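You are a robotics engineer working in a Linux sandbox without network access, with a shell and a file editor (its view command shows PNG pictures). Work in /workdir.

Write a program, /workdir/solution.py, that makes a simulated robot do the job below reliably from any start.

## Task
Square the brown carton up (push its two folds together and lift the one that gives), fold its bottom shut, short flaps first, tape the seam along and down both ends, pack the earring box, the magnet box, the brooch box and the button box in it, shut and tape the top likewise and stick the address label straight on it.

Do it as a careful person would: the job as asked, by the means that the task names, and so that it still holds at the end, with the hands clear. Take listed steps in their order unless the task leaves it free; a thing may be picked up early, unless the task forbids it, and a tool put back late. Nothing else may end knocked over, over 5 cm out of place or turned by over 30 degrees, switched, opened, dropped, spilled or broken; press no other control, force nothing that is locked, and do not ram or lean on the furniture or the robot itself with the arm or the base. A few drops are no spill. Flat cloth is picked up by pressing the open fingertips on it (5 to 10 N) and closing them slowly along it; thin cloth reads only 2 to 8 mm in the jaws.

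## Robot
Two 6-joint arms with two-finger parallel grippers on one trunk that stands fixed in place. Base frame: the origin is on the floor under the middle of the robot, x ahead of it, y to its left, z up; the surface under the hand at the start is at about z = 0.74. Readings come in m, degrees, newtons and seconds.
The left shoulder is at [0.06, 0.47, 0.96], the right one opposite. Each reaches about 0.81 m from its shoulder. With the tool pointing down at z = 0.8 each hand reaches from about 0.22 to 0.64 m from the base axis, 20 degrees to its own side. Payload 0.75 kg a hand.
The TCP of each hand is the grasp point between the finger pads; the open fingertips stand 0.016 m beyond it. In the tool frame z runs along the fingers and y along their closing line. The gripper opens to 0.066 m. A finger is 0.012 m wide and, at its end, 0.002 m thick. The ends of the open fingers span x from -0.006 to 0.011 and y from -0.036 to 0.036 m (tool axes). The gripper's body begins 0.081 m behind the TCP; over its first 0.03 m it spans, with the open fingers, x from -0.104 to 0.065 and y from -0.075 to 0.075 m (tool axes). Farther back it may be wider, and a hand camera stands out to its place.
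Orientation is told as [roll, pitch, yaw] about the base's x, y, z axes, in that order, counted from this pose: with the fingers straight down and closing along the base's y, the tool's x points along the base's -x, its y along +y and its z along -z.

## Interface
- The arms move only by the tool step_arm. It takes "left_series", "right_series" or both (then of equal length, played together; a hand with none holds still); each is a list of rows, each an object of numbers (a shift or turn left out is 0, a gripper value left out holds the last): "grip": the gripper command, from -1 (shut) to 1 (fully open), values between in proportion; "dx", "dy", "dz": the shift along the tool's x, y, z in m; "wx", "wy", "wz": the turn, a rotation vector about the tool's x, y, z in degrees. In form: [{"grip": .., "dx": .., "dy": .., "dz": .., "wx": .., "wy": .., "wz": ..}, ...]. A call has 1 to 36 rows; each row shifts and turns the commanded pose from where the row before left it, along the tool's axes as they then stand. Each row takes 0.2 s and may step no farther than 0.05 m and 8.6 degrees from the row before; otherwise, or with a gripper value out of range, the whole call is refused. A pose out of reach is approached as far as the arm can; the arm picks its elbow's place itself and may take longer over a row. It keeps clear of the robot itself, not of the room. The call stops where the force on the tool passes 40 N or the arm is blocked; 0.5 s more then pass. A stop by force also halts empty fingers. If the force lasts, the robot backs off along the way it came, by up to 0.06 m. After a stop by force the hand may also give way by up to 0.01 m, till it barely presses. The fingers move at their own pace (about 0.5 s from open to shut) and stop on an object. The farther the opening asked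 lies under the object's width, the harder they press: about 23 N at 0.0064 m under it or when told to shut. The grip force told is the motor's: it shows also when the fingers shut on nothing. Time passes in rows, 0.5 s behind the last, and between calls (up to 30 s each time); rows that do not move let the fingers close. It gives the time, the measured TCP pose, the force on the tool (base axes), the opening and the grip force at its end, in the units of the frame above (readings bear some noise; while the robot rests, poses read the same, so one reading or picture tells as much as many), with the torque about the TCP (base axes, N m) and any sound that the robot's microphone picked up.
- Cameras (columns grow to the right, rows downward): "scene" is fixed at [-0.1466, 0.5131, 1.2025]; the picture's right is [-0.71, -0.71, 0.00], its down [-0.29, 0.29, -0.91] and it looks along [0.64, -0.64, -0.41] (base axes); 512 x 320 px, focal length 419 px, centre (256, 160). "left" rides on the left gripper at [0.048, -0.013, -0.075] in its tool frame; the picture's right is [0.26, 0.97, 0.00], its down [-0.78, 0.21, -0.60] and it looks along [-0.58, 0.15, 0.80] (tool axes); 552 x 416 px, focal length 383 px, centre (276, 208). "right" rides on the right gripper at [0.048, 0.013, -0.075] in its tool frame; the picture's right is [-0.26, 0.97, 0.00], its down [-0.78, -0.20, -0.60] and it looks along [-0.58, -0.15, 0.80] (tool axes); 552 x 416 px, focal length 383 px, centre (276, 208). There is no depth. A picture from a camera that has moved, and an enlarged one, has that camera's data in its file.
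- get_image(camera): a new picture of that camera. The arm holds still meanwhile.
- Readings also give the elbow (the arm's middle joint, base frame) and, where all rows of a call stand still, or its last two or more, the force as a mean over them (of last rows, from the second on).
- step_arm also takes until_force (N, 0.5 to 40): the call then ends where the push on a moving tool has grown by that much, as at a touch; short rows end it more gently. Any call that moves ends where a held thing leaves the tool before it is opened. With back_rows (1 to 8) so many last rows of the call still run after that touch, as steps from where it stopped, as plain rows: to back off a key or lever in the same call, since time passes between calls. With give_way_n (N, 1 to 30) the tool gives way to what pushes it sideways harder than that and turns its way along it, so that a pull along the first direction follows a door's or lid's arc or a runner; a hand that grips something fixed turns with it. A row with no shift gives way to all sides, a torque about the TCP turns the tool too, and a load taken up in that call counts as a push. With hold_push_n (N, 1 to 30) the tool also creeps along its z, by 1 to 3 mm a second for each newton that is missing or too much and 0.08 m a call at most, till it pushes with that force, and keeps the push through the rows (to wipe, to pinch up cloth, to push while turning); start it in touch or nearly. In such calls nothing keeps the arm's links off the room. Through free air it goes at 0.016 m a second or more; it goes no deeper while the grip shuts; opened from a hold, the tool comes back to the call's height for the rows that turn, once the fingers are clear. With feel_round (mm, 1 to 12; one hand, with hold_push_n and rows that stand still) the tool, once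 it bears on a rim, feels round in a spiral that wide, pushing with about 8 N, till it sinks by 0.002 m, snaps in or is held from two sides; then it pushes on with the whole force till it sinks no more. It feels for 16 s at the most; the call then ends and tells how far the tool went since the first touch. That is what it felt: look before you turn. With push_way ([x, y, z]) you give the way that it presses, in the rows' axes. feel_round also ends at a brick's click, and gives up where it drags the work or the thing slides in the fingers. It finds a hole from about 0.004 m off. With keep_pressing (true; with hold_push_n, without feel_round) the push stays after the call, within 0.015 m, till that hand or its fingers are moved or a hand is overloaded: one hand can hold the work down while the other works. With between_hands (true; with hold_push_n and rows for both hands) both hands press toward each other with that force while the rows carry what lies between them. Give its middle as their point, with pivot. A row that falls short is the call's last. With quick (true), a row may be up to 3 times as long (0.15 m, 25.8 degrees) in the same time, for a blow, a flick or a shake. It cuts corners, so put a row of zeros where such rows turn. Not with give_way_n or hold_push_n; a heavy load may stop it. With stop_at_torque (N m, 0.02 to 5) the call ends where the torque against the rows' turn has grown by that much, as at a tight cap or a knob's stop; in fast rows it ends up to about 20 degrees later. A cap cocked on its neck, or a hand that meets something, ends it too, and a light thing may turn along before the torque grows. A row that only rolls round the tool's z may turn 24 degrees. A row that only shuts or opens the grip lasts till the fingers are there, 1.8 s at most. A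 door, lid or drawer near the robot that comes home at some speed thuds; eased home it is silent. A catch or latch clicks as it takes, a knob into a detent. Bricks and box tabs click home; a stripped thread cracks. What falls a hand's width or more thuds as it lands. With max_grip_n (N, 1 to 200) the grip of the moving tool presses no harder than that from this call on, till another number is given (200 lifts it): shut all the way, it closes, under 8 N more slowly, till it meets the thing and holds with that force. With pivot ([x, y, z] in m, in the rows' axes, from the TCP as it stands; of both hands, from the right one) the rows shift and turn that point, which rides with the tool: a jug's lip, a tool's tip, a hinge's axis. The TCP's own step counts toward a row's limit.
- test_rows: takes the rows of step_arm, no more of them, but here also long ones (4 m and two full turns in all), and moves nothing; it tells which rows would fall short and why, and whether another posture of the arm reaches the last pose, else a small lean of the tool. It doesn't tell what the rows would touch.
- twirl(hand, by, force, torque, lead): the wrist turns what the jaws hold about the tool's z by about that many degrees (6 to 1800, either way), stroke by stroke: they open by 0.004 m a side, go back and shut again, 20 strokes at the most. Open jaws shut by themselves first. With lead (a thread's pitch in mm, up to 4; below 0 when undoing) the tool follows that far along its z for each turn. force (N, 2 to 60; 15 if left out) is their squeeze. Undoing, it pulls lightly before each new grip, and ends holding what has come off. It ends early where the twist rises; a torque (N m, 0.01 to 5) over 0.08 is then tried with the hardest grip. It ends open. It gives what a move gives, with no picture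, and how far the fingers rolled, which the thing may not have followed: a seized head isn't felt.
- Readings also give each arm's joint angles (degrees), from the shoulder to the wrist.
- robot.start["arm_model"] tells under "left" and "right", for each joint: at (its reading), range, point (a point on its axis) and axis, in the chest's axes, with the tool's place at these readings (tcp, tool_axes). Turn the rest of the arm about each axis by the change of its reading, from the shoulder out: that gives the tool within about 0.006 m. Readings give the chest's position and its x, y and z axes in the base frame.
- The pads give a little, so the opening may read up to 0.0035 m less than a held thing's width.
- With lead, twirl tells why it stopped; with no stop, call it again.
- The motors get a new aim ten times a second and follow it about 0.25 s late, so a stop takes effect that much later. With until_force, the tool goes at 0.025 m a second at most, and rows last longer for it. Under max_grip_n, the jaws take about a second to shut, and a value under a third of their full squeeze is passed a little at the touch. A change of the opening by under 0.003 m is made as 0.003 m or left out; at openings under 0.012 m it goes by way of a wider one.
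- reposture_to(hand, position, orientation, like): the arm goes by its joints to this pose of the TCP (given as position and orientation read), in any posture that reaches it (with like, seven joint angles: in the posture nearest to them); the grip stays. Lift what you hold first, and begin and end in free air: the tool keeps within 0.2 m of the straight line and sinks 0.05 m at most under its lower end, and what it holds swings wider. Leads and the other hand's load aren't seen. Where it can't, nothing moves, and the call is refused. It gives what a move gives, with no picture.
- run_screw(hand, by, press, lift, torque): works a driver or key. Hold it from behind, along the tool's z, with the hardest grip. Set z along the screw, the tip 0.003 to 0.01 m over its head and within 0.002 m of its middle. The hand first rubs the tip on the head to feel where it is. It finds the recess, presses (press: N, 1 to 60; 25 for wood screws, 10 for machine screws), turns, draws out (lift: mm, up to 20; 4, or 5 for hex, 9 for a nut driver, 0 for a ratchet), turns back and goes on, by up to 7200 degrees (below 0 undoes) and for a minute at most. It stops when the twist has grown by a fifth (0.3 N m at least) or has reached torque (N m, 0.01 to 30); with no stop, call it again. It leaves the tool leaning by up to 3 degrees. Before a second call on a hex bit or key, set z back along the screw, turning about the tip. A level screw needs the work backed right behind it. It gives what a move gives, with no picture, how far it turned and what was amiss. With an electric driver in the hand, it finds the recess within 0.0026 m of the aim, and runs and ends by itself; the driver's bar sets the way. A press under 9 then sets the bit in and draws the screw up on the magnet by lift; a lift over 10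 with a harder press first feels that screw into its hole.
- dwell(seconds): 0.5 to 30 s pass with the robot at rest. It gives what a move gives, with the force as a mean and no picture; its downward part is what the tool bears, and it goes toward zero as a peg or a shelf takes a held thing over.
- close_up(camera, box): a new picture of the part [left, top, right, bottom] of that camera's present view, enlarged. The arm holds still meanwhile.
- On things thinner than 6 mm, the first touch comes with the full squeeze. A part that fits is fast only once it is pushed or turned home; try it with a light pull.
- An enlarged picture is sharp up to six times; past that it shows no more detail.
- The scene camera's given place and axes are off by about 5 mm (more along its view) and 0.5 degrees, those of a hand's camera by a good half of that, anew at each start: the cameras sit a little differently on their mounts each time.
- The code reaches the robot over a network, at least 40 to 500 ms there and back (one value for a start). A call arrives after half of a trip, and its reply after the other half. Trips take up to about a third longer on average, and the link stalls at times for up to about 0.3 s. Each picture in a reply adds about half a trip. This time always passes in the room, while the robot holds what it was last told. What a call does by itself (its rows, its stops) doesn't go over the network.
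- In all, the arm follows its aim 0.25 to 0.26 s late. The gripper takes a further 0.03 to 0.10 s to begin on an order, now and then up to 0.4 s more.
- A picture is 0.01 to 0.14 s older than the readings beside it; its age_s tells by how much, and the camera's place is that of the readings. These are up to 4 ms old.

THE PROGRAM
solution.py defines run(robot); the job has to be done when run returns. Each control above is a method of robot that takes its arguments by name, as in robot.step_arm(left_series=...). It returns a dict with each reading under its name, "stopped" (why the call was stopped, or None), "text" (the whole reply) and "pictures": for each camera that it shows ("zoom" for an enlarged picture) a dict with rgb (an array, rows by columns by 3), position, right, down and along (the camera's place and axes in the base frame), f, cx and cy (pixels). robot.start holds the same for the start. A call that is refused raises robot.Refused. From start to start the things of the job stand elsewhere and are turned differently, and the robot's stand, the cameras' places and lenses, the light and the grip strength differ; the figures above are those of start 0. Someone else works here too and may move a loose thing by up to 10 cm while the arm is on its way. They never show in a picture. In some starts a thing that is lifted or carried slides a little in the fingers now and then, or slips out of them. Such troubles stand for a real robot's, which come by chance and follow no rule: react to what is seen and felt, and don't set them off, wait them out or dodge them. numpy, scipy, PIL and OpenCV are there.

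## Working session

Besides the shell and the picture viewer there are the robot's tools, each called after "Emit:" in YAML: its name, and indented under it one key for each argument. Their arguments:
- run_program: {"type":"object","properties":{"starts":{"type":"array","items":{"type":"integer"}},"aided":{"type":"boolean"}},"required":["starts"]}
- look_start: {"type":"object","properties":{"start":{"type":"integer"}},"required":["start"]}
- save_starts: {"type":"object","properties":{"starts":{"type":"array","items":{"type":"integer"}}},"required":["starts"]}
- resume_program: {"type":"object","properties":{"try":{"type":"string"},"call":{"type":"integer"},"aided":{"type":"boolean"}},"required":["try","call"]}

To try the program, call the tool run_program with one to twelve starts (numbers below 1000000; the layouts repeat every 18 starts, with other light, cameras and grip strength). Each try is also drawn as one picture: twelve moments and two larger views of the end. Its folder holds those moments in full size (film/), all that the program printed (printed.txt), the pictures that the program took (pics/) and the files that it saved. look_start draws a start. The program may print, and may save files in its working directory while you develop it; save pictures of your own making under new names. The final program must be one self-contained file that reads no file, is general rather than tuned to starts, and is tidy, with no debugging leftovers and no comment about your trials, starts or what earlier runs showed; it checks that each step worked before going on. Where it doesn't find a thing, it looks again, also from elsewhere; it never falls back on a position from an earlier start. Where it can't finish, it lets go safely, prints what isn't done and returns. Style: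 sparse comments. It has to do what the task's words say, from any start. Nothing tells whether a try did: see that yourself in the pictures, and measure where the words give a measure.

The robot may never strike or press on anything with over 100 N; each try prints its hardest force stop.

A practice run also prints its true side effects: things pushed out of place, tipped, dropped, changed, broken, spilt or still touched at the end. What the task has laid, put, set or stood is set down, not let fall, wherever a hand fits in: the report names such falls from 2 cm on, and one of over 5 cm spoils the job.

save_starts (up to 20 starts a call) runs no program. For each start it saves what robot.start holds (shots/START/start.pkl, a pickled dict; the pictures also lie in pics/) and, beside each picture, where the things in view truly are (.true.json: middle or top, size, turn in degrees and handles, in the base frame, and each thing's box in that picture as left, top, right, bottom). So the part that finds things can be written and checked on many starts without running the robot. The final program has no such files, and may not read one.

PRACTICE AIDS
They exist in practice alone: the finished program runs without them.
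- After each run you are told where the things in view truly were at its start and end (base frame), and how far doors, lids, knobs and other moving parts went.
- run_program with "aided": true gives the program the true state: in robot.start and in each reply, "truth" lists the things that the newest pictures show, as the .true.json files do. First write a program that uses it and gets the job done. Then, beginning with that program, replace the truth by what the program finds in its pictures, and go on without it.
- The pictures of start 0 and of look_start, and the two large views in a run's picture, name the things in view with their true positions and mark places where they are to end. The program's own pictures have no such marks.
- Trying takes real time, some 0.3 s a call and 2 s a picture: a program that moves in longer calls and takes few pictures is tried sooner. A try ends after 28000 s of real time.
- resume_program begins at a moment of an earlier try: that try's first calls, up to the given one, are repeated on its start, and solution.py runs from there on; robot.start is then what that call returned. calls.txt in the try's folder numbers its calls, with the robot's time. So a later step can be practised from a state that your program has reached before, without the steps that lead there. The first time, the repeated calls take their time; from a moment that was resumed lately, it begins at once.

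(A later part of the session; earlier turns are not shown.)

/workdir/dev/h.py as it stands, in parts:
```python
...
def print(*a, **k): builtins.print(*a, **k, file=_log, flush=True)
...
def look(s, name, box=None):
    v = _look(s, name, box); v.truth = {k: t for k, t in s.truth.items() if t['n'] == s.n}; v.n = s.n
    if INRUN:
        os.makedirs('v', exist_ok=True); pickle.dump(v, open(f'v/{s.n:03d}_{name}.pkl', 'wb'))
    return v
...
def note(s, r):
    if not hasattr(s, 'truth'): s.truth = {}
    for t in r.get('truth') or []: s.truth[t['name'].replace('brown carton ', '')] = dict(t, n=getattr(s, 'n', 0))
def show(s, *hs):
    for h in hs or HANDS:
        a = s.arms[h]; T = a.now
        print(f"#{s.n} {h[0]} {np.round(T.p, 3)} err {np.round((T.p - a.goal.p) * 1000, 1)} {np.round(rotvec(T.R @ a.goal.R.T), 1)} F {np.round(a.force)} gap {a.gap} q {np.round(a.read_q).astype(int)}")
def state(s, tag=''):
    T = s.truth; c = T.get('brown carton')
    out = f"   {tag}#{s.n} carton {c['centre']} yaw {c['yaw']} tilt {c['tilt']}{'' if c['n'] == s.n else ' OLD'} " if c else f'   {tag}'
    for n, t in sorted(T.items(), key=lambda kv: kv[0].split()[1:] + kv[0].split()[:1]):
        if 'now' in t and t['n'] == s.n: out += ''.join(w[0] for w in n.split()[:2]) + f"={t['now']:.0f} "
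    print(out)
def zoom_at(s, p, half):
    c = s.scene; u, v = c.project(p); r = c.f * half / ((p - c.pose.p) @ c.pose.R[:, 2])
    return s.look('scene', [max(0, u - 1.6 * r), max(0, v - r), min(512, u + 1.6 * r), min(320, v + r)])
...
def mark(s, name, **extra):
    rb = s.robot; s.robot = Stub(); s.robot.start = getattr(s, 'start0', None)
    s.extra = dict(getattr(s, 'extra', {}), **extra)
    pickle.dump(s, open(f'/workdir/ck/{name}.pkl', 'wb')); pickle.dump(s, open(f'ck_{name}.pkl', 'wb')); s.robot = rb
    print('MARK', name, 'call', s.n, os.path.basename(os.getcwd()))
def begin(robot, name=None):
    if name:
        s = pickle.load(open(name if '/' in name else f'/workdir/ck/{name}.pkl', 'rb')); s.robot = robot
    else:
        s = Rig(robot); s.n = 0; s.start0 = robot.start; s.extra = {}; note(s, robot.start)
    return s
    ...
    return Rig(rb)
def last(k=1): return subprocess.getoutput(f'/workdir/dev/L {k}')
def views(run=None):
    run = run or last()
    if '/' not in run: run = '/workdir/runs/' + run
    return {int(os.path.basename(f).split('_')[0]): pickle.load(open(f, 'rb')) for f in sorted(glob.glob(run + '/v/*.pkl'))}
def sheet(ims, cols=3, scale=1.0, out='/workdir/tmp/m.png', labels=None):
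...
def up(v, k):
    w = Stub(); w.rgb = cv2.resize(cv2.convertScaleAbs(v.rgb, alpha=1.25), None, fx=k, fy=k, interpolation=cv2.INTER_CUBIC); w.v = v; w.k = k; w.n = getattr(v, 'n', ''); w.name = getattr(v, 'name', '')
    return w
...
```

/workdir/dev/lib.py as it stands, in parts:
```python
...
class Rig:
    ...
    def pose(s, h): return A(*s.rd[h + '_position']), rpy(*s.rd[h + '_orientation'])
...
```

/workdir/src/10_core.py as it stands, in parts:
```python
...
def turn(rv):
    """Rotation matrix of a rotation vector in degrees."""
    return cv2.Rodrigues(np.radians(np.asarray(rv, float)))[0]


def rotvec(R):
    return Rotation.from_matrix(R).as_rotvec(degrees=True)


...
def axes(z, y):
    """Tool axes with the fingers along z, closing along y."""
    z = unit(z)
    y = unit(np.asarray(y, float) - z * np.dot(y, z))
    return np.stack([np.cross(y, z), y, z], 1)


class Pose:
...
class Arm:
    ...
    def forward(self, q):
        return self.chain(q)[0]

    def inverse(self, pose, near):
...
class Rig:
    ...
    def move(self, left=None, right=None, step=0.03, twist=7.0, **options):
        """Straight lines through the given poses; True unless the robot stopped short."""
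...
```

```bash
cd /workdir; cat $(dev/L)/log.txt; python3 - <<'E'
import sys; sys.path.insert(0,'dev')
from h import *
V=views(); ks=sorted(V); print(ks); sheet([up(V[k],1).rgb for k in ks[1::2]],2,1.0)
E
```

```text
#33 r [ 0.346 -0.284  0.773] err [ 0.8 -0.7  0.9] [ 0.   0.3 -0. ] F [1. 2. 4.] gap 0.0659 q [ 32  22 123   4  35 -49]
#37 l [0.393 0.103 0.774] err [ 0.5 -0.6  1.3] [-0.2 -0.4 -0.5] F [ 3. -3.  3.] gap 0.0659 q [-46  42  82  -3  57  48]
#42 r [ 0.282 -0.079  0.779] err [-1.3  0.1  1.1] [ 0.5 -0.  -0.3] F [1. 0. 4.] gap 0.0659 q [60 35 96  4 48 69]
#45 r [ 0.26  -0.253  0.775] err [-1.6 -0.  -2.9] [-0.2  0.5  0.1] F [ 6.  8. -6.] gap 0.0659 q [ 46  16 133   4  30  55]
[34, 35, 38, 39, 43, 44, 46, 47]
```

View /workdir/tmp/m.png

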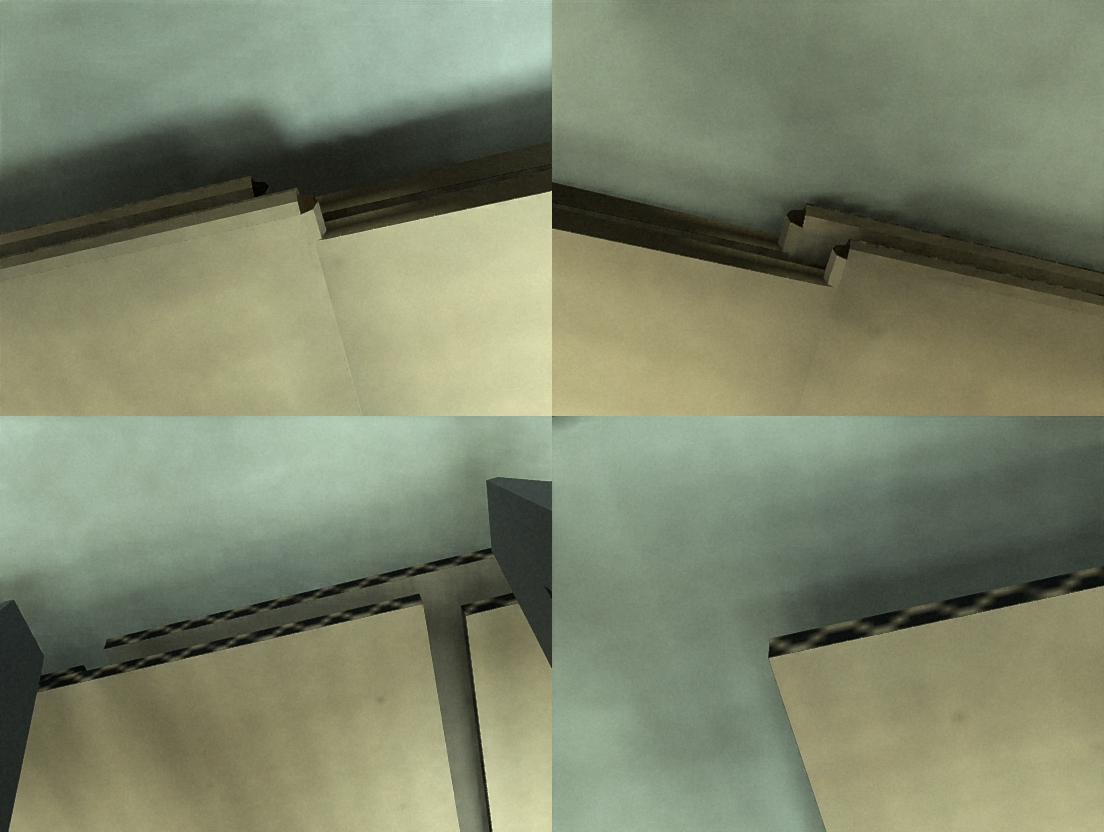

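```bash
cd /workdir; cat > solution.py <<'E'
import sys; sys.path.insert(0, '/workdir/dev')
from h import *
def run(robot):
    g = begin(robot, 'cal1')
    c = vec(0.426, -0.021, 0); yaw = -97
    for name, tl, gl, tr, gr in (('A', 10, 1, 10, 1), ('B', 10, 1, 12, -1), ('C', 22, -1, 22, -1)):
        C = Pose((c[0], c[1], TABLE + 0.0025), turn(Z * yaw)); u, v = C.R[:, 0], C.R[:, 1]
        t = np.radians(tl); RL = axes(u * np.sin(t) - Z * np.cos(t), -u)
        tipL = vec(0.003, 0.034 if gl > 0 else 0, 0.016)
        def L(p): return Pose(p - RL @ tipL, RL)
        t = np.radians(tr); RR = axes(-u * np.sin(t) - Z * np.cos(t), -u)
        tipR = vec(0.003, -0.034 if gr > 0 else 0, 0.016)
        def Rr(p): return Pose(p - RR @ tipR, RR)
        V = -0.01
        def rep():
            print(f'{name} #{g.n} tips', np.round(C.inv @ (g.left.now @ tipL) * 1000, 1), np.round(C.inv @ (g.right.now @ tipR) * 1000, 1), 'F', g.left.force, g.right.force)
        g.move(left=L(C @ vec(-0.125, V, 0.06)), right=Rr(C @ vec(0.275, V, 0.06)), grip=dict(left=gl, right=gr))
        g.move(left=L(C @ vec(-0.12, V, 0.02)), right=Rr(C @ vec(0.27, V, 0.02)), rest=1)
        g.move(left=L(C @ vec(-0.112, V, -0.002)), right=Rr(C @ vec(0.262, V, -0.001)), rest=1); rep()
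        for x in (0.0, 0.008, 0.014):
            g.move(left=L(C @ vec(-0.106 + x, V, -0.002)), right=Rr(C @ vec(0.256 - x, V, -0.001)), step=0.005, rest=1); rep()
        zoom_at(g, C @ vec(0.07, 0, 0.05), 0.16); state(g)
        for z in (0.012, 0.03):
            g.move(right=Rr(C @ vec(0.256 - x - z * 0.15, V, z)), step=0.005, rest=3); rep()
            zoom_at(g, C @ vec(0.07, 0, 0.05), 0.16); state(g)
        if g.truth['left wall']['now'] > 4: return mark(g, 'sq1')
        g.move(right=Rr(C @ vec(0.256 - x, V, 0.002)), step=0.005)
        g.move(left=L(C @ vec(-0.12, V, 0.004)), right=Rr(C @ vec(0.27, V, 0.004)), step=0.005)
        zoom_at(g, C @ vec(0.07, 0, 0.05), 0.16); state(g)
        c, yaw = g.truth['brown carton']['centre'], g.truth['brown carton']['yaw']
E
```

```text
(no output)
```

Emit:
resume_program:
  try: "010_start1"
  call: 31
  aided: true

```text
start 1: the program ran to its end; ended at 116 s after 42 calls; force stops 1, the hardest at 40 N; side effects: none; picture: runs/015_start1/film.png
truly, at the start (base frame, m): brown carton middle [0.426, -0.021, 0.742], turned -97.0 degrees; earring box middle [0.309, 0.33, 0.753], turned -161.0 degrees; brown carton inside top [0.384, -0.016, 0.818], turned -97.0 degrees; magnet box middle [0.36, 0.175, 0.755], turned -72.0 degrees; brooch box middle [0.467, 0.209, 0.752], turned 169.0 degrees; button box middle [0.445, 0.319, 0.754], turned 4.0 degrees; address label middle [0.567, 0.21, 0.815], turned -76.0 degrees; brown carton front bottom flap middle [0.34, -0.011, 0.742], turned to 0.0 degrees (shut 90.0, open 0.0); brown carton left bottom flap middle [0.348, 0.018, 0.748], turned to 0.0 degrees (shut 90.0, open 0.0); brown carton back bottom flap middle [0.323, -0.16, 0.751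], turned to 0.0 degrees (shut 90.0, open 0.0); brown carton left wall middle [0.43, 0.009, 0.748], turned to 2.0 degrees (shut 90.0, open 0.0); brown carton back wall middle [0.409, -0.17, 0.751], turned to 178.0 degrees (shut 90.0, open 0.0); brown carton left top flap middle [0.511, -0.001, 0.748], turned to 0.0 degrees (shut 90.0, open 0.0); brown carton front top flap middle [0.512, -0.031, 0.742], turned to 0.0 degrees (shut 90.0, open 0.0); brown carton back top flap middle [0.495, -0.18, 0.751], turned to 0.0 degrees (shut 90.0, open 0.0); carton leaflet middle [0.684, -0.096, 0.873], turned -101.0 degrees
truly, at the end (base frame, m): brown carton middle [0.441, -0.008, 0.742], turned -98.0 degrees; earring box middle [0.309, 0.33, 0.753], turned -161.0 degrees; brown carton inside top [0.399, -0.002, 0.818], turned -98.0 degrees; magnet box middle [0.36, 0.175, 0.755], turned -72.0 degrees; brooch box middle [0.467, 0.209, 0.752], turned 169.0 degrees; button box middle [0.445, 0.319, 0.754], turned 4.0 degrees; address label middle [0.567, 0.21, 0.815], turned -76.0 degrees; brown carton left wall middle [0.445, 0.022, 0.748], turned to 2.0 degrees (shut 90.0, open 0.0); brown carton right wall middle [0.417, -0.186, 0.744], turned to 2.0 degrees (shut 90.0, open 0.0); brown carton left bottom flap middle [0.364, 0.033, 0.748], turned to 0.0 degrees (shut 90.0, open 0.0); brown carton left top flap middle [0.527, 0.011, 0.748], turned to -0.0 degrees (shut 90.0, open 0.0); brown carton back wall middle [0.421, -0.156, 0.751], turned to 178.0 degrees (shut 90.0, open 0.0); brown carton front bottom flap middle [0.356, 0.004, 0.742], turned to 0.1 degrees (shut 90.0, open 0.0); brown carton back bottom flap middle [0.335, -0.144, 0.751], turned to 0.0 degrees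 (shut 90.0, open 0.0); brown carton front top flap middle [0.527, -0.019, 0.742], turned to 0.2 degrees (shut 90.0, open 0.0); brown carton back top flap middle [0.506, -0.168, 0.751], turned to 0.0 degrees (shut 90.0, open 0.0)
truly, parts that move: brown carton front bottom flap turns from 90 (shut) to 0 (open) degrees: 0 at the start, 0 to 0.1 on the way, 0.1 at the end; brown carton left bottom flap turns from 90 (shut) to 0 (open) degrees: 0 at the start, 0 to 0 on the way, 0 at the end; brown carton back bottom flap turns from 90 (shut) to 0 (open) degrees: 0 at the start, 0 to 0 on the way, 0 at the end; brown carton left wall turns from 90 (shut) to 0 (open) degrees: 2 at the start, 2 to 2 on the way, 2 at the end; brown carton back wall turns from 90 (shut) to 0 (open) degrees: 178 at the start, 178 to 178 on the way, 178 at the end; brown carton left top flap turns from 90 (shut) to 0 (open) degrees: 0 at the start, 0 to 0 on the way, -0 at the end; brown carton front top flap turns from 90 (shut) to 0 (open) degrees: 0 at the start, 0 to 0.3 on the way, 0.2 at the end; brown carton back top flap turns from 90 (shut) to 0 (open) degrees: 0 at the start, 0 to 0 on the way, 0 at the end
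```

```bash
cd /workdir; cat $(dev/L)/log.txt
```

```text
A #34 tips [-112.2  -10.1    1.7] [262.3  -9.7  -0.3] F [-11.8  12.2   5. ] [-7.2 -4.3  5.1]
A #35 tips [-108.2   -7.3    1.5] [258.2  -9.6  -0.4] F [-13.4  14.5   6. ] [-7.7 -6.1  5.4]
A #36 tips [-106.5   -4.6    1.3] [254.9  -7.9  -0.2] F [-15.2  24.3   9.1] [-13.  -15.9  10.4]
A #37 tips [-106.8   -0.1    1.2] [254.7  -6.6   0.8] F [-16.   28.4  10.6] [-14.4 -23.7  14.5]
   #38 carton [0.432, -0.018, 0.743] yaw -97.0 tilt 0 bb=0 fb=0 lb=0 bt=0 ft=0 lt=0 bw=178 lw=2 
A #39 tips [-106.7    0.1    1.3] [254.8  -8.6   4.2] F [-13.6  24.5   9.4] [  0.  -13.   -8.7]
   #40 carton [0.432, -0.018, 0.743] yaw -98.0 tilt 0 bb=0 fb=0 lb=0 bt=0 ft=0 lt=0 bw=178 lw=2 
A #41 tips [-105.9    0.9    2.6] [255.7 -10.8  17. ] F [-7.4 20.8 13.8] [  0.9 -13.5 -11. ]
   #42 carton [0.433, -0.019, 0.746] yaw -98.0 tilt 2 bb=0 fb=0 lb=0 bt=0 ft=0 lt=-0 bw=178 lw=2 
   #45 carton [0.431, -0.019, 0.742] yaw -98.0 tilt 0 bb=0 fb=0 lb=0 bt=0 ft=0 lt=-0 bw=178 lw=2 
B #48 tips [-111.1   -8.7    1.3] [261.6 -11.2  -0.3] F [-12.9  12.6   5.4] [-9.6 -6.3 11.1]
B #49 tips [-106.9   -7.     1.4] [258.5  -9.9  -0.2] F [-11.8  13.5   4.4] [-9.6 -7.9  8.4]
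B #50 tips [-106.6   -5.1    1.2] [257.7  -9.8  -0.4] F [-14.5  20.4   7.4] [-14.3 -18.8  13.5]
B #51 tips [-106.9   -3.     1.2] [257.6  -9.7  -0.4] F [-14.4  24.6   9.6] [-19.5 -26.8  19.9]
   #52 carton [0.434, -0.016, 0.742] yaw -98.0 tilt 0 bb=0 fb=0 lb=0 bt=0 ft=0 lt=-0 bw=178 lw=2 
B #53 tips [-107.    -2.6    1.3] [257.6 -10.5   2.2] F [-8.7 19.9 10.2] [ -2.5 -16.9  -7.7]
   #54 carton [0.435, -0.016, 0.742] yaw -98.0 tilt 0 bb=0 fb=0 lb=0 bt=0 ft=0 lt=-0 bw=178 lw=2 
B #55 tips [-107.3   -0.3    3.1] [256.9 -11.3  14.7] F [-6.9 20.6 13.3] [  0.1 -18.7 -12.5]
   #56 carton [0.436, -0.015, 0.746] yaw -99.0 tilt 2 bb=0 fb=0 lb=0 bt=0 ft=0 lt=-0 bw=178 lw=2 
   #59 carton [0.435, -0.014, 0.742] yaw -98.0 tilt 0 bb=0 fb=0 lb=0 bt=0 ft=0 lt=-0 bw=178 lw=2 
C #62 tips [-113.2   -9.2    1.4] [262.9  -9.6  -0. ] F [-11.5  11.1   9.2] [-8.8 -6.7  8.8]
C #63 tips [-110.    -7.     1.5] [260.1  -8.1  -0.1] F [-12.   13.2  10.2] [ -9.9 -10.    9.6]
C #64 tips [-105.2   -4.9    1.2] [257.4  -7.4   0.1] F [-13.   16.6   8.7] [-16.5 -20.2  19.8]
   STOP 65 stopped in row 3 (right hand): the force on the tool passed its limit at 40 N (the readings are from after the stop); the commanded pose is now the me
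C #65 tips [-107.6   -1.     1.8] [256.1  -5.9   1.1] F [ 5.7 -2.6  0. ] [2.3 1.1 0.6]
   #66 carton [0.441, -0.011, 0.742] yaw -97.0 tilt 0 bb=0 fb=0 lb=0 bt=0 ft=0 lt=-0 bw=178 lw=2 
C #67 tips [-112.3    1.6    1.4] [250.5  -7.1   8.8] F [5.7 3.7 3.6] [ -2.  -11.5  -7.4]
   #68 carton [0.443, -0.006, 0.744] yaw -98.0 tilt 1 bb=0 fb=0 lb=0 bt=0 ft=0 lt=-0 bw=178 lw=2 
C #69 tips [-114.     2.4    1.6] [247.5  -6.5  27.3] F [4.5 3.1 2.1] [ -1.9 -12.3  -7.2]
   #70 carton [0.444, -0.004, 0.749] yaw -98.0 tilt 4 bb=0 fb=0 lb=0 bt=0 ft=0 lt=-0 bw=178 lw=2 
   #73 carton [0.441, -0.008, 0.742] yaw -98.0 tilt 0 bb=0 fb=0 lb=0 bt=0 ft=0 lt=-0 bw=178 lw=2 
```

```bash
cd /workdir
cat > solution.py <<'E'
import sys; sys.path.insert(0, '/workdir/dev')
from h import *
def run(robot):
    g = begin(robot, 'cal1')
    C = Pose((0.426, -0.021, TABLE + 0.003), turn(Z * -97)); u, v = C.R[:, 0], C.R[:, 1]
    t = np.radians(22); RL = axes(v * np.sin(t) - Z * np.cos(t), v)
    tipL = vec(0.003, -0.034, 0.016)
    def L(p): return Pose(p - RL @ tipL, RL)
    t = np.radians(42); RR = axes(-u * np.sin(t) - Z * np.cos(t), -u)
    tipR = vec(0.003, -0.034, 0.016)
    def Rr(p): return Pose(p - RR @ tipR, RR)
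    V = -0.02; U = -0.01
    def rep():
        print(f'#{g.n} tips', np.round(C.inv @ (g.left.now @ tipL) * 1000, 1), np.round(C.inv @ (g.right.now @ tipR) * 1000, 1), 'F', g.left.force, g.right.force)
    g.move(left=L(C @ vec(U, -0.135, 0.12)), right=Rr(C @ vec(0.275, V, 0.12)), grip=dict(left=1, right=1))
    g.move(left=L(C @ vec(U, -0.135, 0.02)), right=Rr(C @ vec(0.275, V, 0.02)), rest=1); rep()
    g.move(left=L(C @ vec(U, -0.132, 0.006)), right=Rr(C @ vec(0.265, V, 0.0)), rest=1); rep(); g.look('left')
    g.move(left=L(C @ vec(U, -0.114, 0.006)), step=0.005, rest=1); rep(); g.look('left'); state(g)
    g.move(left=L(C @ vec(U, -0.112, -0.004)), step=0.005, rest=1); rep(); g.look('left'); state(g)
    mark(g, 'sq0')
    g.move(right=Rr(C @ vec(0.245, V, 0.0)), step=0.005, rest=1); rep()
    for a in (4, 8, 14):
        r = np.radians(a); rad = 0.15 - 0.008
        g.move(right=Rr(C @ vec(0.103 + rad * np.cos(r), V, rad * np.sin(r))), step=0.01, rest=1); rep()
        g.look('left'); zoom_at(g, C @ vec(0.07, 0, 0.05), 0.16); state(g)
    mark(g, 'sq1')
    g.move(right=Rr(C @ vec(0.28, V, 0.03)), step=0.01, rest=1); g.look('left'); state(g)
E
```

```text
(no output)
```

Emit:
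resume_program:
  try: "010_start1"
  call: 31
  aided: true

```text
start 1: the program ran to its end; ended at 81 s after 20 calls; force stops 0; side effects: order front bottom is still touched; picture: runs/016_start1/film.png
truly, at the start (base frame, m): brown carton middle [0.426, -0.021, 0.742], turned -97.0 degrees; earring box middle [0.309, 0.33, 0.753], turned -161.0 degrees; brown carton inside top [0.384, -0.016, 0.818], turned -97.0 degrees; magnet box middle [0.36, 0.175, 0.755], turned -72.0 degrees; brooch box middle [0.467, 0.209, 0.752], turned 169.0 degrees; button box middle [0.445, 0.319, 0.754], turned 4.0 degrees; address label middle [0.567, 0.21, 0.815], turned -76.0 degrees; brown carton front bottom flap middle [0.34, -0.011, 0.742], turned to 0.0 degrees (shut 90.0, open 0.0); brown carton left bottom flap middle [0.348, 0.018, 0.748], turned to 0.0 degrees (shut 90.0, open 0.0); brown carton back bottom flap middle [0.323, -0.16, 0.751], turned to 0.0 degrees (shut 90.0, open 0.0); brown carton left wall middle [0.43, 0.009, 0.748], turned to 2.0 degrees (shut 90.0, open 0.0); brown carton back wall middle [0.409, -0.17, 0.751], turned to 178.0 degrees (shut 90.0, open 0.0); brown carton left top flap middle [0.511, -0.001, 0.748], turned to 0.0 degrees (shut 90.0, open 0.0); brown carton front top flap middle [0.512, -0.031, 0.742], turned to 0.0 degrees (shut 90.0, open 0.0); brown carton back top flap middle [0.495, -0.18, 0.751], turned to 0.0 degrees (shut 90.0, open 0.0); carton leaflet middle [0.684, -0.096, 0.873], turned -101.0 degrees
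truly, at the end (base frame, m): brown carton middle [0.44, -0.028, 0.742], turned -98.0 degrees; earring box middle [0.309, 0.33, 0.753], turned -161.0 degrees; brown carton inside top [0.398, -0.022, 0.818], turned -98.0 degrees; magnet box middle [0.36, 0.175, 0.755], turned -72.0 degrees; brooch box middle [0.467, 0.209, 0.752], turned 169.0 degrees; button box middle [0.445, 0.319, 0.754], turned 4.0 degrees; address label middle [0.567, 0.21, 0.815], turned -76.0 degrees; brown carton front bottom flap middle [0.354, -0.016, 0.742], turned to -0.0 degrees (shut 90.0, open 0.0); brown carton left bottom flap middle [0.362, 0.013, 0.748], turned to 0.4 degrees (shut 90.0, open 0.0); brown carton left wall middle [0.444, 0.002, 0.748], turned to 2.0 degrees (shut 90.0, open 0.0); brown carton right wall middle [0.415, -0.207, 0.744], turned to 2.0 degrees (shut 90.0, open 0.0); brown carton right bottom flap middle [0.334, -0.195, 0.744], turned to -0.0 degrees (shut 90.0, open 0.0); brown carton back wall middle [0.419, -0.177, 0.751], turned to 178.0 degrees (shut 90.0, open 0.0); brown carton back bottom flap middle [0.334, -0.165, 0.751], turned to 0.1 degrees (shut 90.0, open 0.0); brown carton right top flap middle [0.497, -0.218, 0.744], turned to -0.0 degrees (shut 90.0, open 0.0); brown carton back top flap middle [0.505, -0.188, 0.751], turned to 0.1 degrees (shut 90.0, open 0.0)
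truly, parts that move: brown carton front bottom flap turns from 90 (shut) to 0 (open) degrees: 0 at the start, 0 to 0.2 on the way, -0 at the end; brown carton left bottom flap turns from 90 (shut) to 0 (open) degrees: 0 at the start, 0 to 0.7 on the way, 0.4 at the end; brown carton back bottom flap turns from 90 (shut) to 0 (open) degrees: 0 at the start, 0 to 0.1 on the way, 0.1 at the end; brown carton left wall turns from 90 (shut) to 0 (open) degrees: 2 at the start, 2 to 12.6 on the way, 2 at the end; brown carton back wall turns from 90 (shut) to 0 (open) degrees: 178 at the start, 167.4 to 178 on the way, 178 at the end; brown carton left top flap turns from 90 (shut) to 0 (open) degrees: 0 at the start, 0 to 0 on the way, 0 at the end; brown carton front top flap turns from 90 (shut) to 0 (open) degrees: 0 at the start, 0 to 0 on the way, 0 at the end; brown carton back top flap turns from 90 (shut) to 0 (open) degrees: 0 at the start, 0 to 0.1 on the way, 0.1 at the end
```

```bash
cd /workdir; cat $(dev/L)/log.txt; dev/sv -c 4 -s 0.6 -12
```

```text
#33 tips [  -7.9 -134.3   23.8] [275.2 -21.1  19.4] F [ 3.1 -3.8  3.6] [ 0.5 -0.4  5.4]
#34 tips [  -9.  -131.     8.4] [266.1 -21.1  -0.2] F [-6.  12.4  3.5] [-7.  -2.5  6.4]
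#36 tips [  -8.4 -113.3    6.5] [265.6 -20.3  -0.1] F [-7.3 14.5  1.8] [-5.6 -2.3  5.5]
   #37 carton [0.434, -0.025, 0.742] yaw -99.0 tilt 0 bb=0 fb=0 lb=0 bt=0 ft=0 lt=0 bw=178 lw=2 
#38 tips [  -5.1 -109.8    4.5] [265.4 -19.8  -0.1] F [-7.  11.5 11.2] [-5.1 -2.2  4.3]
   #39 carton [0.437, -0.028, 0.742] yaw -98.0 tilt 0 bb=0 fb=-0 lb=0 bt=0 ft=0 lt=0 bw=178 lw=2 
MARK sq0 call 39 016_start1
#40 tips [  -4.9 -108.3    4.2] [251.4 -16.5   0.1] F [-4.5  9.8 10.3] [ -7.4 -13.1  12.8]
#41 tips [  -4.9 -108.1    4.3] [249.1 -21.3   4.6] F [-6.7 11.4 11.6] [ 3.2 -1.6 -9.4]
   #43 carton [0.439, -0.027, 0.742] yaw -98.0 tilt 0 bb=0 fb=-0 lb=0 rb=-0 bt=0 ft=0 lt=0 bw=173 lw=7 
#44 tips [  -4.8 -108.     4.3] [247.8 -21.2  15.2] F [-4.9  9.6 11.5] [ 5.1 -1.6 -9.1]
   #46 carton [0.439, -0.027, 0.742] yaw -98.0 tilt 0 bb=0 fb=-0 lb=0 rb=-0 bt=0 ft=0 lt=0 bw=169 lw=11 
#47 tips [  -4.  -107.1    5.5] [247.3 -21.5  24.7] F [-5.8 10.9 15.4] [  2.5  -4.1 -15.2]
   #49 carton [0.44, -0.028, 0.744] yaw -98.0 tilt 1 bb=0 fb=0 lb=1 rb=-0 bt=0 ft=0 lt=0 bw=167 lw=13 
MARK sq1 call 49 016_start1
   #51 carton [0.44, -0.028, 0.742] yaw -98.0 tilt 0 bb=0 fb=-0 lb=0 rb=-0 bt=0 ft=0 lt=0 bw=178 lw=2 
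[35, 37, 39, 42, 43, 45, 46, 48, 49, 51]
```

View /workdir/tmp/m.png

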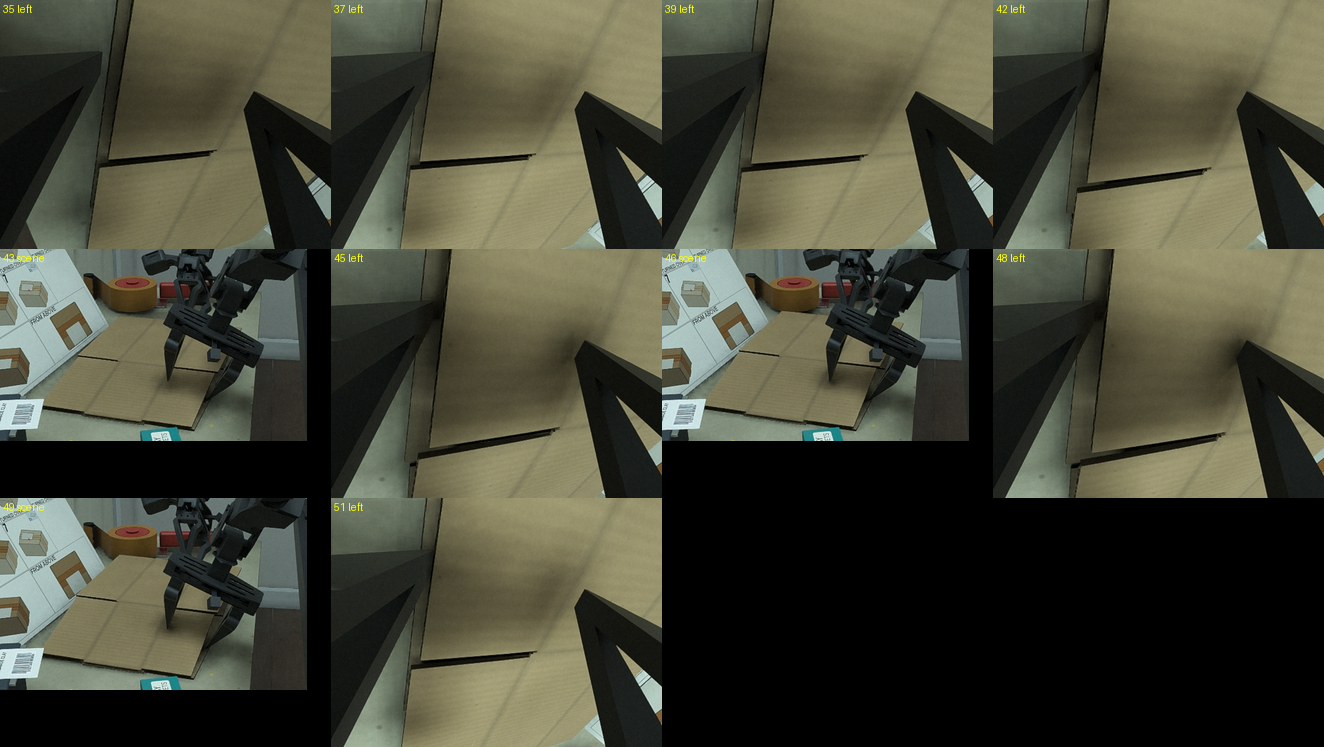

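```bash
cd /workdir; cat > solution.py <<'E'
import sys; sys.path.insert(0, '/workdir/dev')
from h import *
def run(robot):
    g = begin(robot, 'cal1')
    C = Pose((0.426, -0.021, TABLE + 0.003), turn(Z * -97)); u, v = C.R[:, 0], C.R[:, 1]
    t = np.radians(35); RL = axes(v * np.sin(t) - Z * np.cos(t), v)
    tipL = vec(0.003, -0.002, 0.016)
    def L(p): return Pose(p - RL @ tipL, RL)
    def tilt(t): t = np.radians(t); return axes(-u * np.sin(t) - Z * np.cos(t), -u)
    tipR = vec(0.003, -0.034, 0.016)
    def Rr(p, t=42): return Pose(p - tilt(t) @ tipR, tilt(t))
    V = -0.02; U = -0.01
    def rep():
        print(f'#{g.n} tips', np.round(C.inv @ (g.left.now @ tipL) * 1000, 1), np.round(C.inv @ (g.right.now @ tipR) * 1000, 1), 'F', g.left.force, g.right.force)
    g.move(left=L(C @ vec(U, -0.135, 0.12)), right=Rr(C @ vec(0.275, V, 0.12)), grip=dict(left=-1, right=1))
    g.move(left=L(C @ vec(U, -0.135, 0.02)), right=Rr(C @ vec(0.275, V, 0.02)), rest=1); rep()
    g.move(left=L(C @ vec(U, -0.132, 0.004)), right=Rr(C @ vec(0.27, V, 0.0)), rest=1); rep()
    g.move(left=L(C @ vec(U, -0.114, 0.004)), step=0.005, rest=1); rep(); g.look('left'); state(g)
    g.move(left=L(C @ vec(U, -0.112, -0.005)), step=0.005, rest=1); rep(); g.look('left'); state(g)
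    g.move(right=Rr(C @ vec(0.248, V, 0.0)), step=0.005, rest=1); rep()
    mark(g, 'sq0')
    def arc(a, rad=0.142): r = np.radians(a); return Rr(C @ vec(0.108 + rad * np.cos(r), V, rad * np.sin(r)), min(42 + a * 0.3, 65))
    at = 0
    for top in (25, 45, 65):
        g.move(right=[arc(a) for a in range(at + 5, top + 1, 5)], step=0.01, rest=1); rep()
        zoom_at(g, C @ vec(0.07, 0, 0.05), 0.16); state(g, 'held ')
        at = max(0, top - 45)
        g.move(right=[arc(a) for a in range(top - 5, at - 1, -5)], step=0.01, rest=1); rep()
        zoom_at(g, C @ vec(0.07, 0, 0.05), 0.16); state(g, 'free ')
    mark(g, 'sq1')
E
```

```text
(no output)
```

Emit:
resume_program:
  try: "010_start1"
  call: 31
  aided: true

```text
start 1: the program ran to its end; ended at 100 s after 20 calls; force stops 1, the hardest at 41 N; side effects: none; picture: runs/017_start1/film.png
truly, at the start (base frame, m): brown carton middle [0.426, -0.021, 0.742], turned -97.0 degrees; earring box middle [0.309, 0.33, 0.753], turned -161.0 degrees; brown carton inside top [0.384, -0.016, 0.818], turned -97.0 degrees; magnet box middle [0.36, 0.175, 0.755], turned -72.0 degrees; brooch box middle [0.467, 0.209, 0.752], turned 169.0 degrees; button box middle [0.445, 0.319, 0.754], turned 4.0 degrees; address label middle [0.567, 0.21, 0.815], turned -76.0 degrees; brown carton front bottom flap middle [0.34, -0.011, 0.742], turned to 0.0 degrees (shut 90.0, open 0.0); brown carton left bottom flap middle [0.348, 0.018, 0.748], turned to 0.0 degrees (shut 90.0, open 0.0); brown carton back bottom flap middle [0.323, -0.16, 0.751], turned to 0.0 degrees (shut 90.0, open 0.0); brown carton left wall middle [0.43, 0.009, 0.748], turned to 2.0 degrees (shut 90.0, open 0.0);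 brown carton back wall middle [0.409, -0.17, 0.751], turned to 178.0 degrees (shut 90.0, open 0.0); brown carton left top flap middle [0.511, -0.001, 0.748], turned to 0.0 degrees (shut 90.0, open 0.0); brown carton front top flap middle [0.512, -0.031, 0.742], turned to 0.0 degrees (shut 90.0, open 0.0); brown carton back top flap middle [0.495, -0.18, 0.751], turned to 0.0 degrees (shut 90.0, open 0.0); carton leaflet middle [0.684, -0.096, 0.873], turned -101.0 degrees
truly, at the end (base frame, m): brown carton middle [0.427, -0.017, 0.742], turned -97.0 degrees; earring box middle [0.309, 0.33, 0.753], turned -161.0 degrees; brown carton inside top [0.385, -0.013, 0.819], turned -97.0 degrees; magnet box middle [0.36, 0.175, 0.755], turned -72.0 degrees; brooch box middle [0.467, 0.209, 0.752], turned 169.0 degrees; button box middle [0.445, 0.319, 0.754], turned 4.0 degrees; address label middle [0.567, 0.21, 0.815], turned -76.0 degrees; brown carton front bottom flap middle [0.341, -0.007, 0.742], turned to -0.1 degrees (shut 90.0, open 0.0); brown carton left bottom flap middle [0.348, 0.022, 0.748], turned to 0.5 degrees (shut 90.0, open 0.0); brown carton right wall middle [0.406, -0.196, 0.744], turned to 2.0 degrees (shut 90.0, open 0.0); brown carton back wall middle [0.409, -0.166, 0.751], turned to 178.0 degrees (shut 90.0, open 0.0); brown carton left wall middle [0.43, 0.012, 0.748], turned to 2.0 degrees (shut 90.0, open 0.0); brown carton right bottom flap middle [0.324, -0.187, 0.744], turned to 0.0 degrees (shut 90.0, open 0.0); brown carton back bottom flap middle [0.324, -0.156, 0.751], turned to 0.0 degrees (shut 90.0, open 0.0); brown carton right top flap middle [0.488, -0.206, 0.744], turned to 0.0 degrees (shut 90.0, open 0.0); brown carton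 back top flap middle [0.495, -0.176, 0.751], turned to 0.0 degrees (shut 90.0, open 0.0)
truly, parts that move: brown carton front bottom flap turns from 90 (shut) to 0 (open) degrees: 0 at the start, -0.1 to 0 on the way, -0.1 at the end; brown carton left bottom flap turns from 90 (shut) to 0 (open) degrees: 0 at the start, 0 to 0.5 on the way, 0.5 at the end; brown carton back bottom flap turns from 90 (shut) to 0 (open) degrees: 0 at the start, 0 to 0 on the way, 0 at the end; brown carton left wall turns from 90 (shut) to 0 (open) degrees: 2 at the start, 2 to 2 on the way, 2 at the end; brown carton back wall turns from 90 (shut) to 0 (open) degrees: 178 at the start, 178 to 178 on the way, 178 at the end; brown carton left top flap turns from 90 (shut) to 0 (open) degrees: 0 at the start, 0 to 0 on the way, 0 at the end; brown carton front top flap turns from 90 (shut) to 0 (open) degrees: 0 at the start, 0 to 0 on the way, 0 at the end; brown carton back top flap turns from 90 (shut) to 0 (open) degrees: 0 at the start, 0 to 0 on the way, 0 at the end
```

```bash
cd /workdir; cat $(dev/L)/log.txt; dev/sv -c 4 -s 0.6 -8
```

```text
#33 tips [  -8.5 -131.9   47.2] [275.9 -20.8  20.9] F [2.8 1.  8.5] [ 1.9 -0.3  4.9]
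#34 tips [ -11.8 -129.3   24.8] [270.3 -20.9  -0.1] F [-2.5  9.1  4.4] [-6.7 -2.   5.9]
#35 tips [ -11.3 -113.7   22.2] [270.1 -20.5  -0. ] F [-5.3 11.3  3.6] [-7.1 -1.5  5.1]
   #36 carton [0.426, -0.021, 0.742] yaw -97.0 tilt 0 fb=0 lb=0 bt=0 ft=0 lt=0 bw=178 lw=2 
#37 tips [ -10.6 -111.4   13.6] [270.  -19.9  -0. ] F [-3.9 10.3  4.8] [-5.  -1.8  5. ]
   #38 carton [0.426, -0.021, 0.742] yaw -97.0 tilt 0 fb=0 lb=0 bt=0 ft=0 lt=0 bw=178 lw=2 
   STOP 39 stopped in row 5 (right hand): the force on the tool passed its limit at 41 N (the readings are from after the stop); the commanded pose is now the me
#39 tips [ -10.7 -111.1   13.6] [262.1 -18.1   0.2] F [-0.4  5.7  0.3] [ 2.9  2.  -1.8]
MARK sq0 call 39 017_start1
#40 tips [ -10.4 -111.    13.9] [240.7 -17.6  63.1] F [-1.9  3.1  0.1] [ 7.   1.6 -6.8]
   held #41 carton [0.427, -0.018, 0.742] yaw -97.0 tilt 0 bb=0 fb=-0 lb=0 bt=0 ft=-0 lt=0 bw=178 lw=2 
#42 tips [ -10.1 -110.8   14.4] [251.7 -17.5   7. ] F [-0.8  3.6  2.2] [-9.3 -6.7 13.8]
   free #43 carton [0.427, -0.018, 0.745] yaw -97.0 tilt 2 bb=0 fb=-0 lb=0 bt=0 ft=-0 lt=0 bw=178 lw=2 
#44 tips [  -9.9 -110.9   14.5] [210.5 -18.2 104.3] F [-0.8  1.7 -0.3] [ 1.5 -1.7 -6.1]
   held #45 carton [0.427, -0.018, 0.742] yaw -97.0 tilt 0 bb=0 fb=-0 lb=0 bt=0 ft=0 lt=0 bw=178 lw=2 
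#46 tips [  -9.9 -110.8   14.6] [251.9 -16.9   7.2] F [-0.8  1.2  0. ] [-8.8 -4.3 10.7]
   free #47 carton [0.427, -0.017, 0.745] yaw -97.0 tilt 2 bb=0 fb=-0 lb=0 bt=0 ft=0 lt=0 bw=178 lw=2 
#48 tips [  -9.8 -110.8   14.6] [170.5 -17.2 135.3] F [0.6 0.1 0.5] [-7.8 -3.1  3.2]
   held #49 carton [0.427, -0.017, 0.742] yaw -97.0 tilt 0 bb=0 fb=-0 lb=0 bt=0 ft=0 lt=0 bw=178 lw=2 
#50 tips [  -9.8 -110.9   14.5] [244.8 -18.1  53.8] F [-0.3  0.7  0.1] [-1.5 -0.3  3.7]
   free #51 carton [0.427, -0.017, 0.742] yaw -97.0 tilt 0 bb=0 fb=-0 lb=0 bt=0 ft=0 lt=0 bw=178 lw=2 
MARK sq1 call 51 017_start1
[36, 38, 41, 43, 45, 47, 49, 51]
```

View /workdir/tmp/m.png

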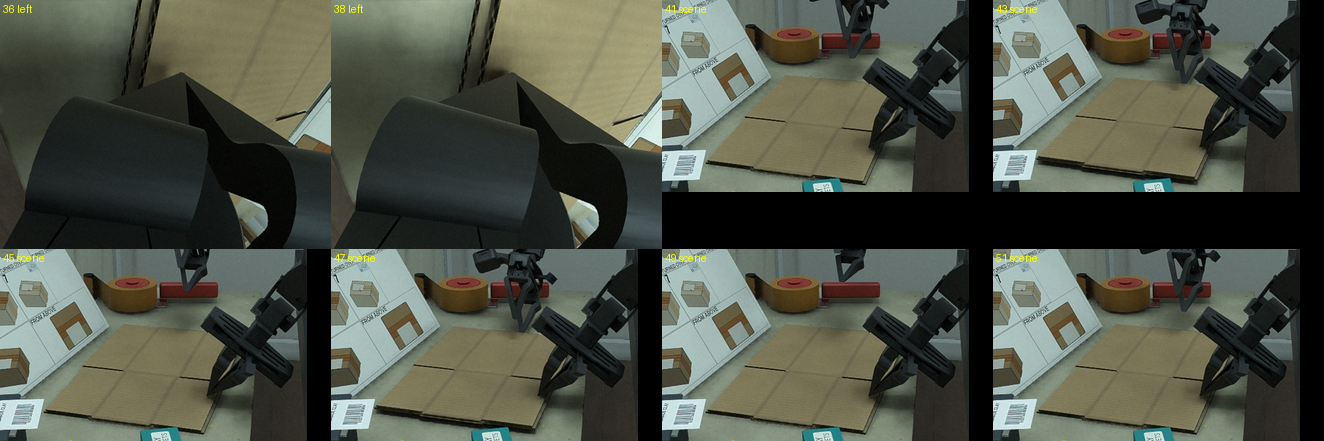

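```bash
cd /workdir; cat > solution.py <<'E'
import sys; sys.path.insert(0, '/workdir/dev')
from h import *
def test(g, hand, pose):
    a = g.arms[hand]; q = a.inverse(pose, a.q); d = a.command.inv @ a.forward(q - a.offset)
    row = dict(zip(('dx', 'dy', 'dz', 'wx', 'wy', 'wz'), np.r_[d.p, rotvec(d.R)].tolist()))
    r = g.robot.test_rows(**{hand + '_series': [row]})
    print(np.round(pose.p, 3), np.round(q - a.offset), r['text'][:330].replace('\n', ' | '))
def run(robot):
    g = begin(robot, 'cal1')
    C = Pose((0.426, -0.021, TABLE + 0.003), turn(Z * -97)); u, v = C.R[:, 0], C.R[:, 1]
    tipL = vec(0.003, -0.002, 0.016)
    for t in (25, 35, 45):
        t = np.radians(t); RL = axes(v * np.sin(t) - Z * np.cos(t), v)
        test(g, 'left', Pose(C @ vec(-0.01, -0.122, 0.004) - RL @ tipL, RL))
    for x in (0.28, 0.25, 0.22):
        for y in (0.05, 0.3):
            test(g, 'left', Pose((x, y, 0.77), DOWN))
    t = np.radians(35); RL = axes(v * np.sin(t) - Z * np.cos(t), v)
    g.move(left=Pose(C @ vec(-0.01, -0.135, 0.12) - RL @ tipL, RL)); show(g, 'left')
    g.move(left=Pose(C @ vec(-0.01, -0.135, 0.02) - RL @ tipL, RL)); show(g, 'left'); print(g.reading['text'])
    g.look('scene')
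E
```

```text
(no output)
```

Emit:
resume_program:
  try: "010_start1"
  call: 31

```text
start 1: the program ran to its end; ended at 67 s after 12 calls; force stops 0; side effects: none; picture: runs/018_start1/film.png
truly, at the start (base frame, m): brown carton middle [0.426, -0.021, 0.742], turned -97.0 degrees; earring box middle [0.309, 0.33, 0.753], turned -161.0 degrees; brown carton inside top [0.384, -0.016, 0.818], turned -97.0 degrees; magnet box middle [0.36, 0.175, 0.755], turned -72.0 degrees; brooch box middle [0.467, 0.209, 0.752], turned 169.0 degrees; button box middle [0.445, 0.319, 0.754], turned 4.0 degrees; address label middle [0.567, 0.21, 0.815], turned -76.0 degrees; brown carton front bottom flap middle [0.34, -0.011, 0.742], turned to 0.0 degrees (shut 90.0, open 0.0); brown carton left bottom flap middle [0.348, 0.018, 0.748], turned to 0.0 degrees (shut 90.0, open 0.0); brown carton back bottom flap middle [0.323, -0.16, 0.751], turned to 0.0 degrees (shut 90.0, open 0.0); brown carton left wall middle [0.43, 0.009, 0.748], turned to 2.0 degrees (shut 90.0, open 0.0); brown carton back wall middle [0.409, -0.17, 0.751], turned to 178.0 degrees (shut 90.0, open 0.0); brown carton left top flap middle [0.511, -0.001, 0.748], turned to 0.0 degrees (shut 90.0, open 0.0); brown carton front top flap middle [0.512, -0.031, 0.742], turned to 0.0 degrees (shut 90.0, open 0.0); brown carton back top flap middle [0.495, -0.18, 0.751], turned to 0.0 degrees (shut 90.0, open 0.0); carton leaflet middle [0.684, -0.096, 0.873], turned -101.0 degrees
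truly, at the end (base frame, m): brown carton middle [0.426, -0.021, 0.742], turned -97.0 degrees; earring box middle [0.309, 0.33, 0.753], turned -161.0 degrees; brown carton inside top [0.384, -0.016, 0.818], turned -97.0 degrees; magnet box middle [0.36, 0.175, 0.755], turned -72.0 degrees; brooch box middle [0.467, 0.209, 0.752], turned 169.0 degrees; button box middle [0.445, 0.319, 0.754], turned 4.0 degrees; address label middle [0.567, 0.21, 0.815], turned -76.0 degrees; brown carton front bottom flap middle [0.34, -0.011, 0.742], turned to 0.0 degrees (shut 90.0, open 0.0); brown carton left bottom flap middle [0.348, 0.018, 0.748], turned to 0.0 degrees (shut 90.0, open 0.0); brown carton left wall middle [0.43, 0.009, 0.748], turned to 2.0 degrees (shut 90.0, open 0.0); brown carton back bottom flap middle [0.323, -0.16, 0.751], turned to 0.0 degrees (shut 90.0, open 0.0); brown carton back wall middle [0.409, -0.17, 0.751], turned to 178.0 degrees (shut 90.0, open 0.0); brown carton left top flap middle [0.511, -0.001, 0.748], turned to 0.0 degrees (shut 90.0, open 0.0); brown carton front top flap middle [0.512, -0.031, 0.742], turned to 0.0 degrees (shut 90.0, open 0.0); brown carton back top flap middle [0.495, -0.18, 0.751], turned to 0.0 degrees (shut 90.0, open 0.0); red tape gun middle [0.496, -0.439, 0.769], turned 8.0 degrees
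truly, parts that move: brown carton front bottom flap turns from 90 (shut) to 0 (open) degrees: 0 at the start, 0 to 0 on the way, 0 at the end; brown carton left bottom flap turns from 90 (shut) to 0 (open) degrees: 0 at the start, 0 to 0 on the way, 0 at the end; brown carton back bottom flap turns from 90 (shut) to 0 (open) degrees: 0 at the start, 0 to 0 on the way, 0 at the end; brown carton left wall turns from 90 (shut) to 0 (open) degrees: 2 at the start, 2 to 2 on the way, 2 at the end; brown carton back wall turns from 90 (shut) to 0 (open) degrees: 178 at the start, 178 to 178 on the way, 178 at the end; brown carton left top flap turns from 90 (shut) to 0 (open) degrees: 0 at the start, 0 to 0 on the way, 0 at the end; brown carton front top flap turns from 90 (shut) to 0 (open) degrees: 0 at the start, 0 to 0 on the way, 0 at the end; brown carton back top flap turns from 90 (shut) to 0 (open) degrees: 0 at the start, 0 to 0 on the way, 0 at the end
```

```bash
cd /workdir; cat $(dev/L)/log.txt; cp $(dev/L)/film.png tmp/m.png
```

```text
[0.301 0.001 0.762] [-69.  44.  85.  30.  45.   2.] every row is in reach
[0.298 0.002 0.761] [-73.  45.  89.  47.  45. -15.] every row is in reach
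[0.296 0.002 0.76 ] [-76.  47.  92.  62.  48. -31.] every row is in reach
[0.28 0.05 0.77] [-61.  39.  89.  -3.  53. -64.] every row is in reach
[0.28 0.3  0.77] [-36.  15. 137.  -3.  29. -39.] every row is in reach
[0.25 0.05 0.77] [-64.  37.  93.  -3.  51. -67.] every row is in reach
[0.25 0.3  0.77] [-40.  13. 142.  -3.  27. -43.] every row is in reach
[0.22 0.05 0.77] [-67.  36.  96.  -3.  50. -70.] every row is in reach
[0.22 0.3  0.77] [-45.  10. 146.  -3.  25. -48.] every row is in reach
#32 l [0.286 0.002 0.878] err [ 0.1 -0.8  1.1] [-0.3  0.   0.1] F [-2. 11.  2.] gap 0.0659 q [-74  31  89  38  56  -3]
#33 l [0.289 0.    0.803] err [ 3.6 -3.3 25.8] [-0.5 -0.5  0.1] F [3. 1. 8.] gap 0.0659 q [-74  39  90  44  48 -12]
clock: 66.0
left_position: [0.2963, 0.0155, 0.7966]
left_orientation: [33.1, -0.7, -91.4]
left_force: [2.8, 0.8, 8.3]
left_torque: [0.15, 0.69, 0.12]
left_finger_gap: 0.0659
left_finger_force: 0.0
left_joint angles: [74.2, 39.2, 0.0, 90.2, -43.9, 48.4, 12.4]
left_elbow: [0.1239, 0.243, 1.155]
left hand out of reach, approached as far as the arm can: row 4 (row 4: the arm would meet the robot's body; short by 0.017 m and 0.0 degrees)
right_position: [0.3605, -0.1917, 1.0015]
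right_orientation: [3.7, 1.3, -3.0]
right_force: [-6.3, -4.2, -0.9]
right_torque: [0.03, -0.15, -0.04]
right_finger_gap: 0.0659
right_finger_force: 0.1
right_joint angles: [41.1, 9.3, 0.0, 89.6, 3.7, 79.6, 43.4]
right_elbow: [0.1411, -0.4001, 1.247]
left joints allow a turn about the tool's z of: [0.0, 0.0]
chest position: [-0.0, -0.0, 0.9599]
chest axes: [[1.0, 0.0, 0.0], [0.0, 1.0, 0.0], [0.0, 0.0, 1.0]]
```

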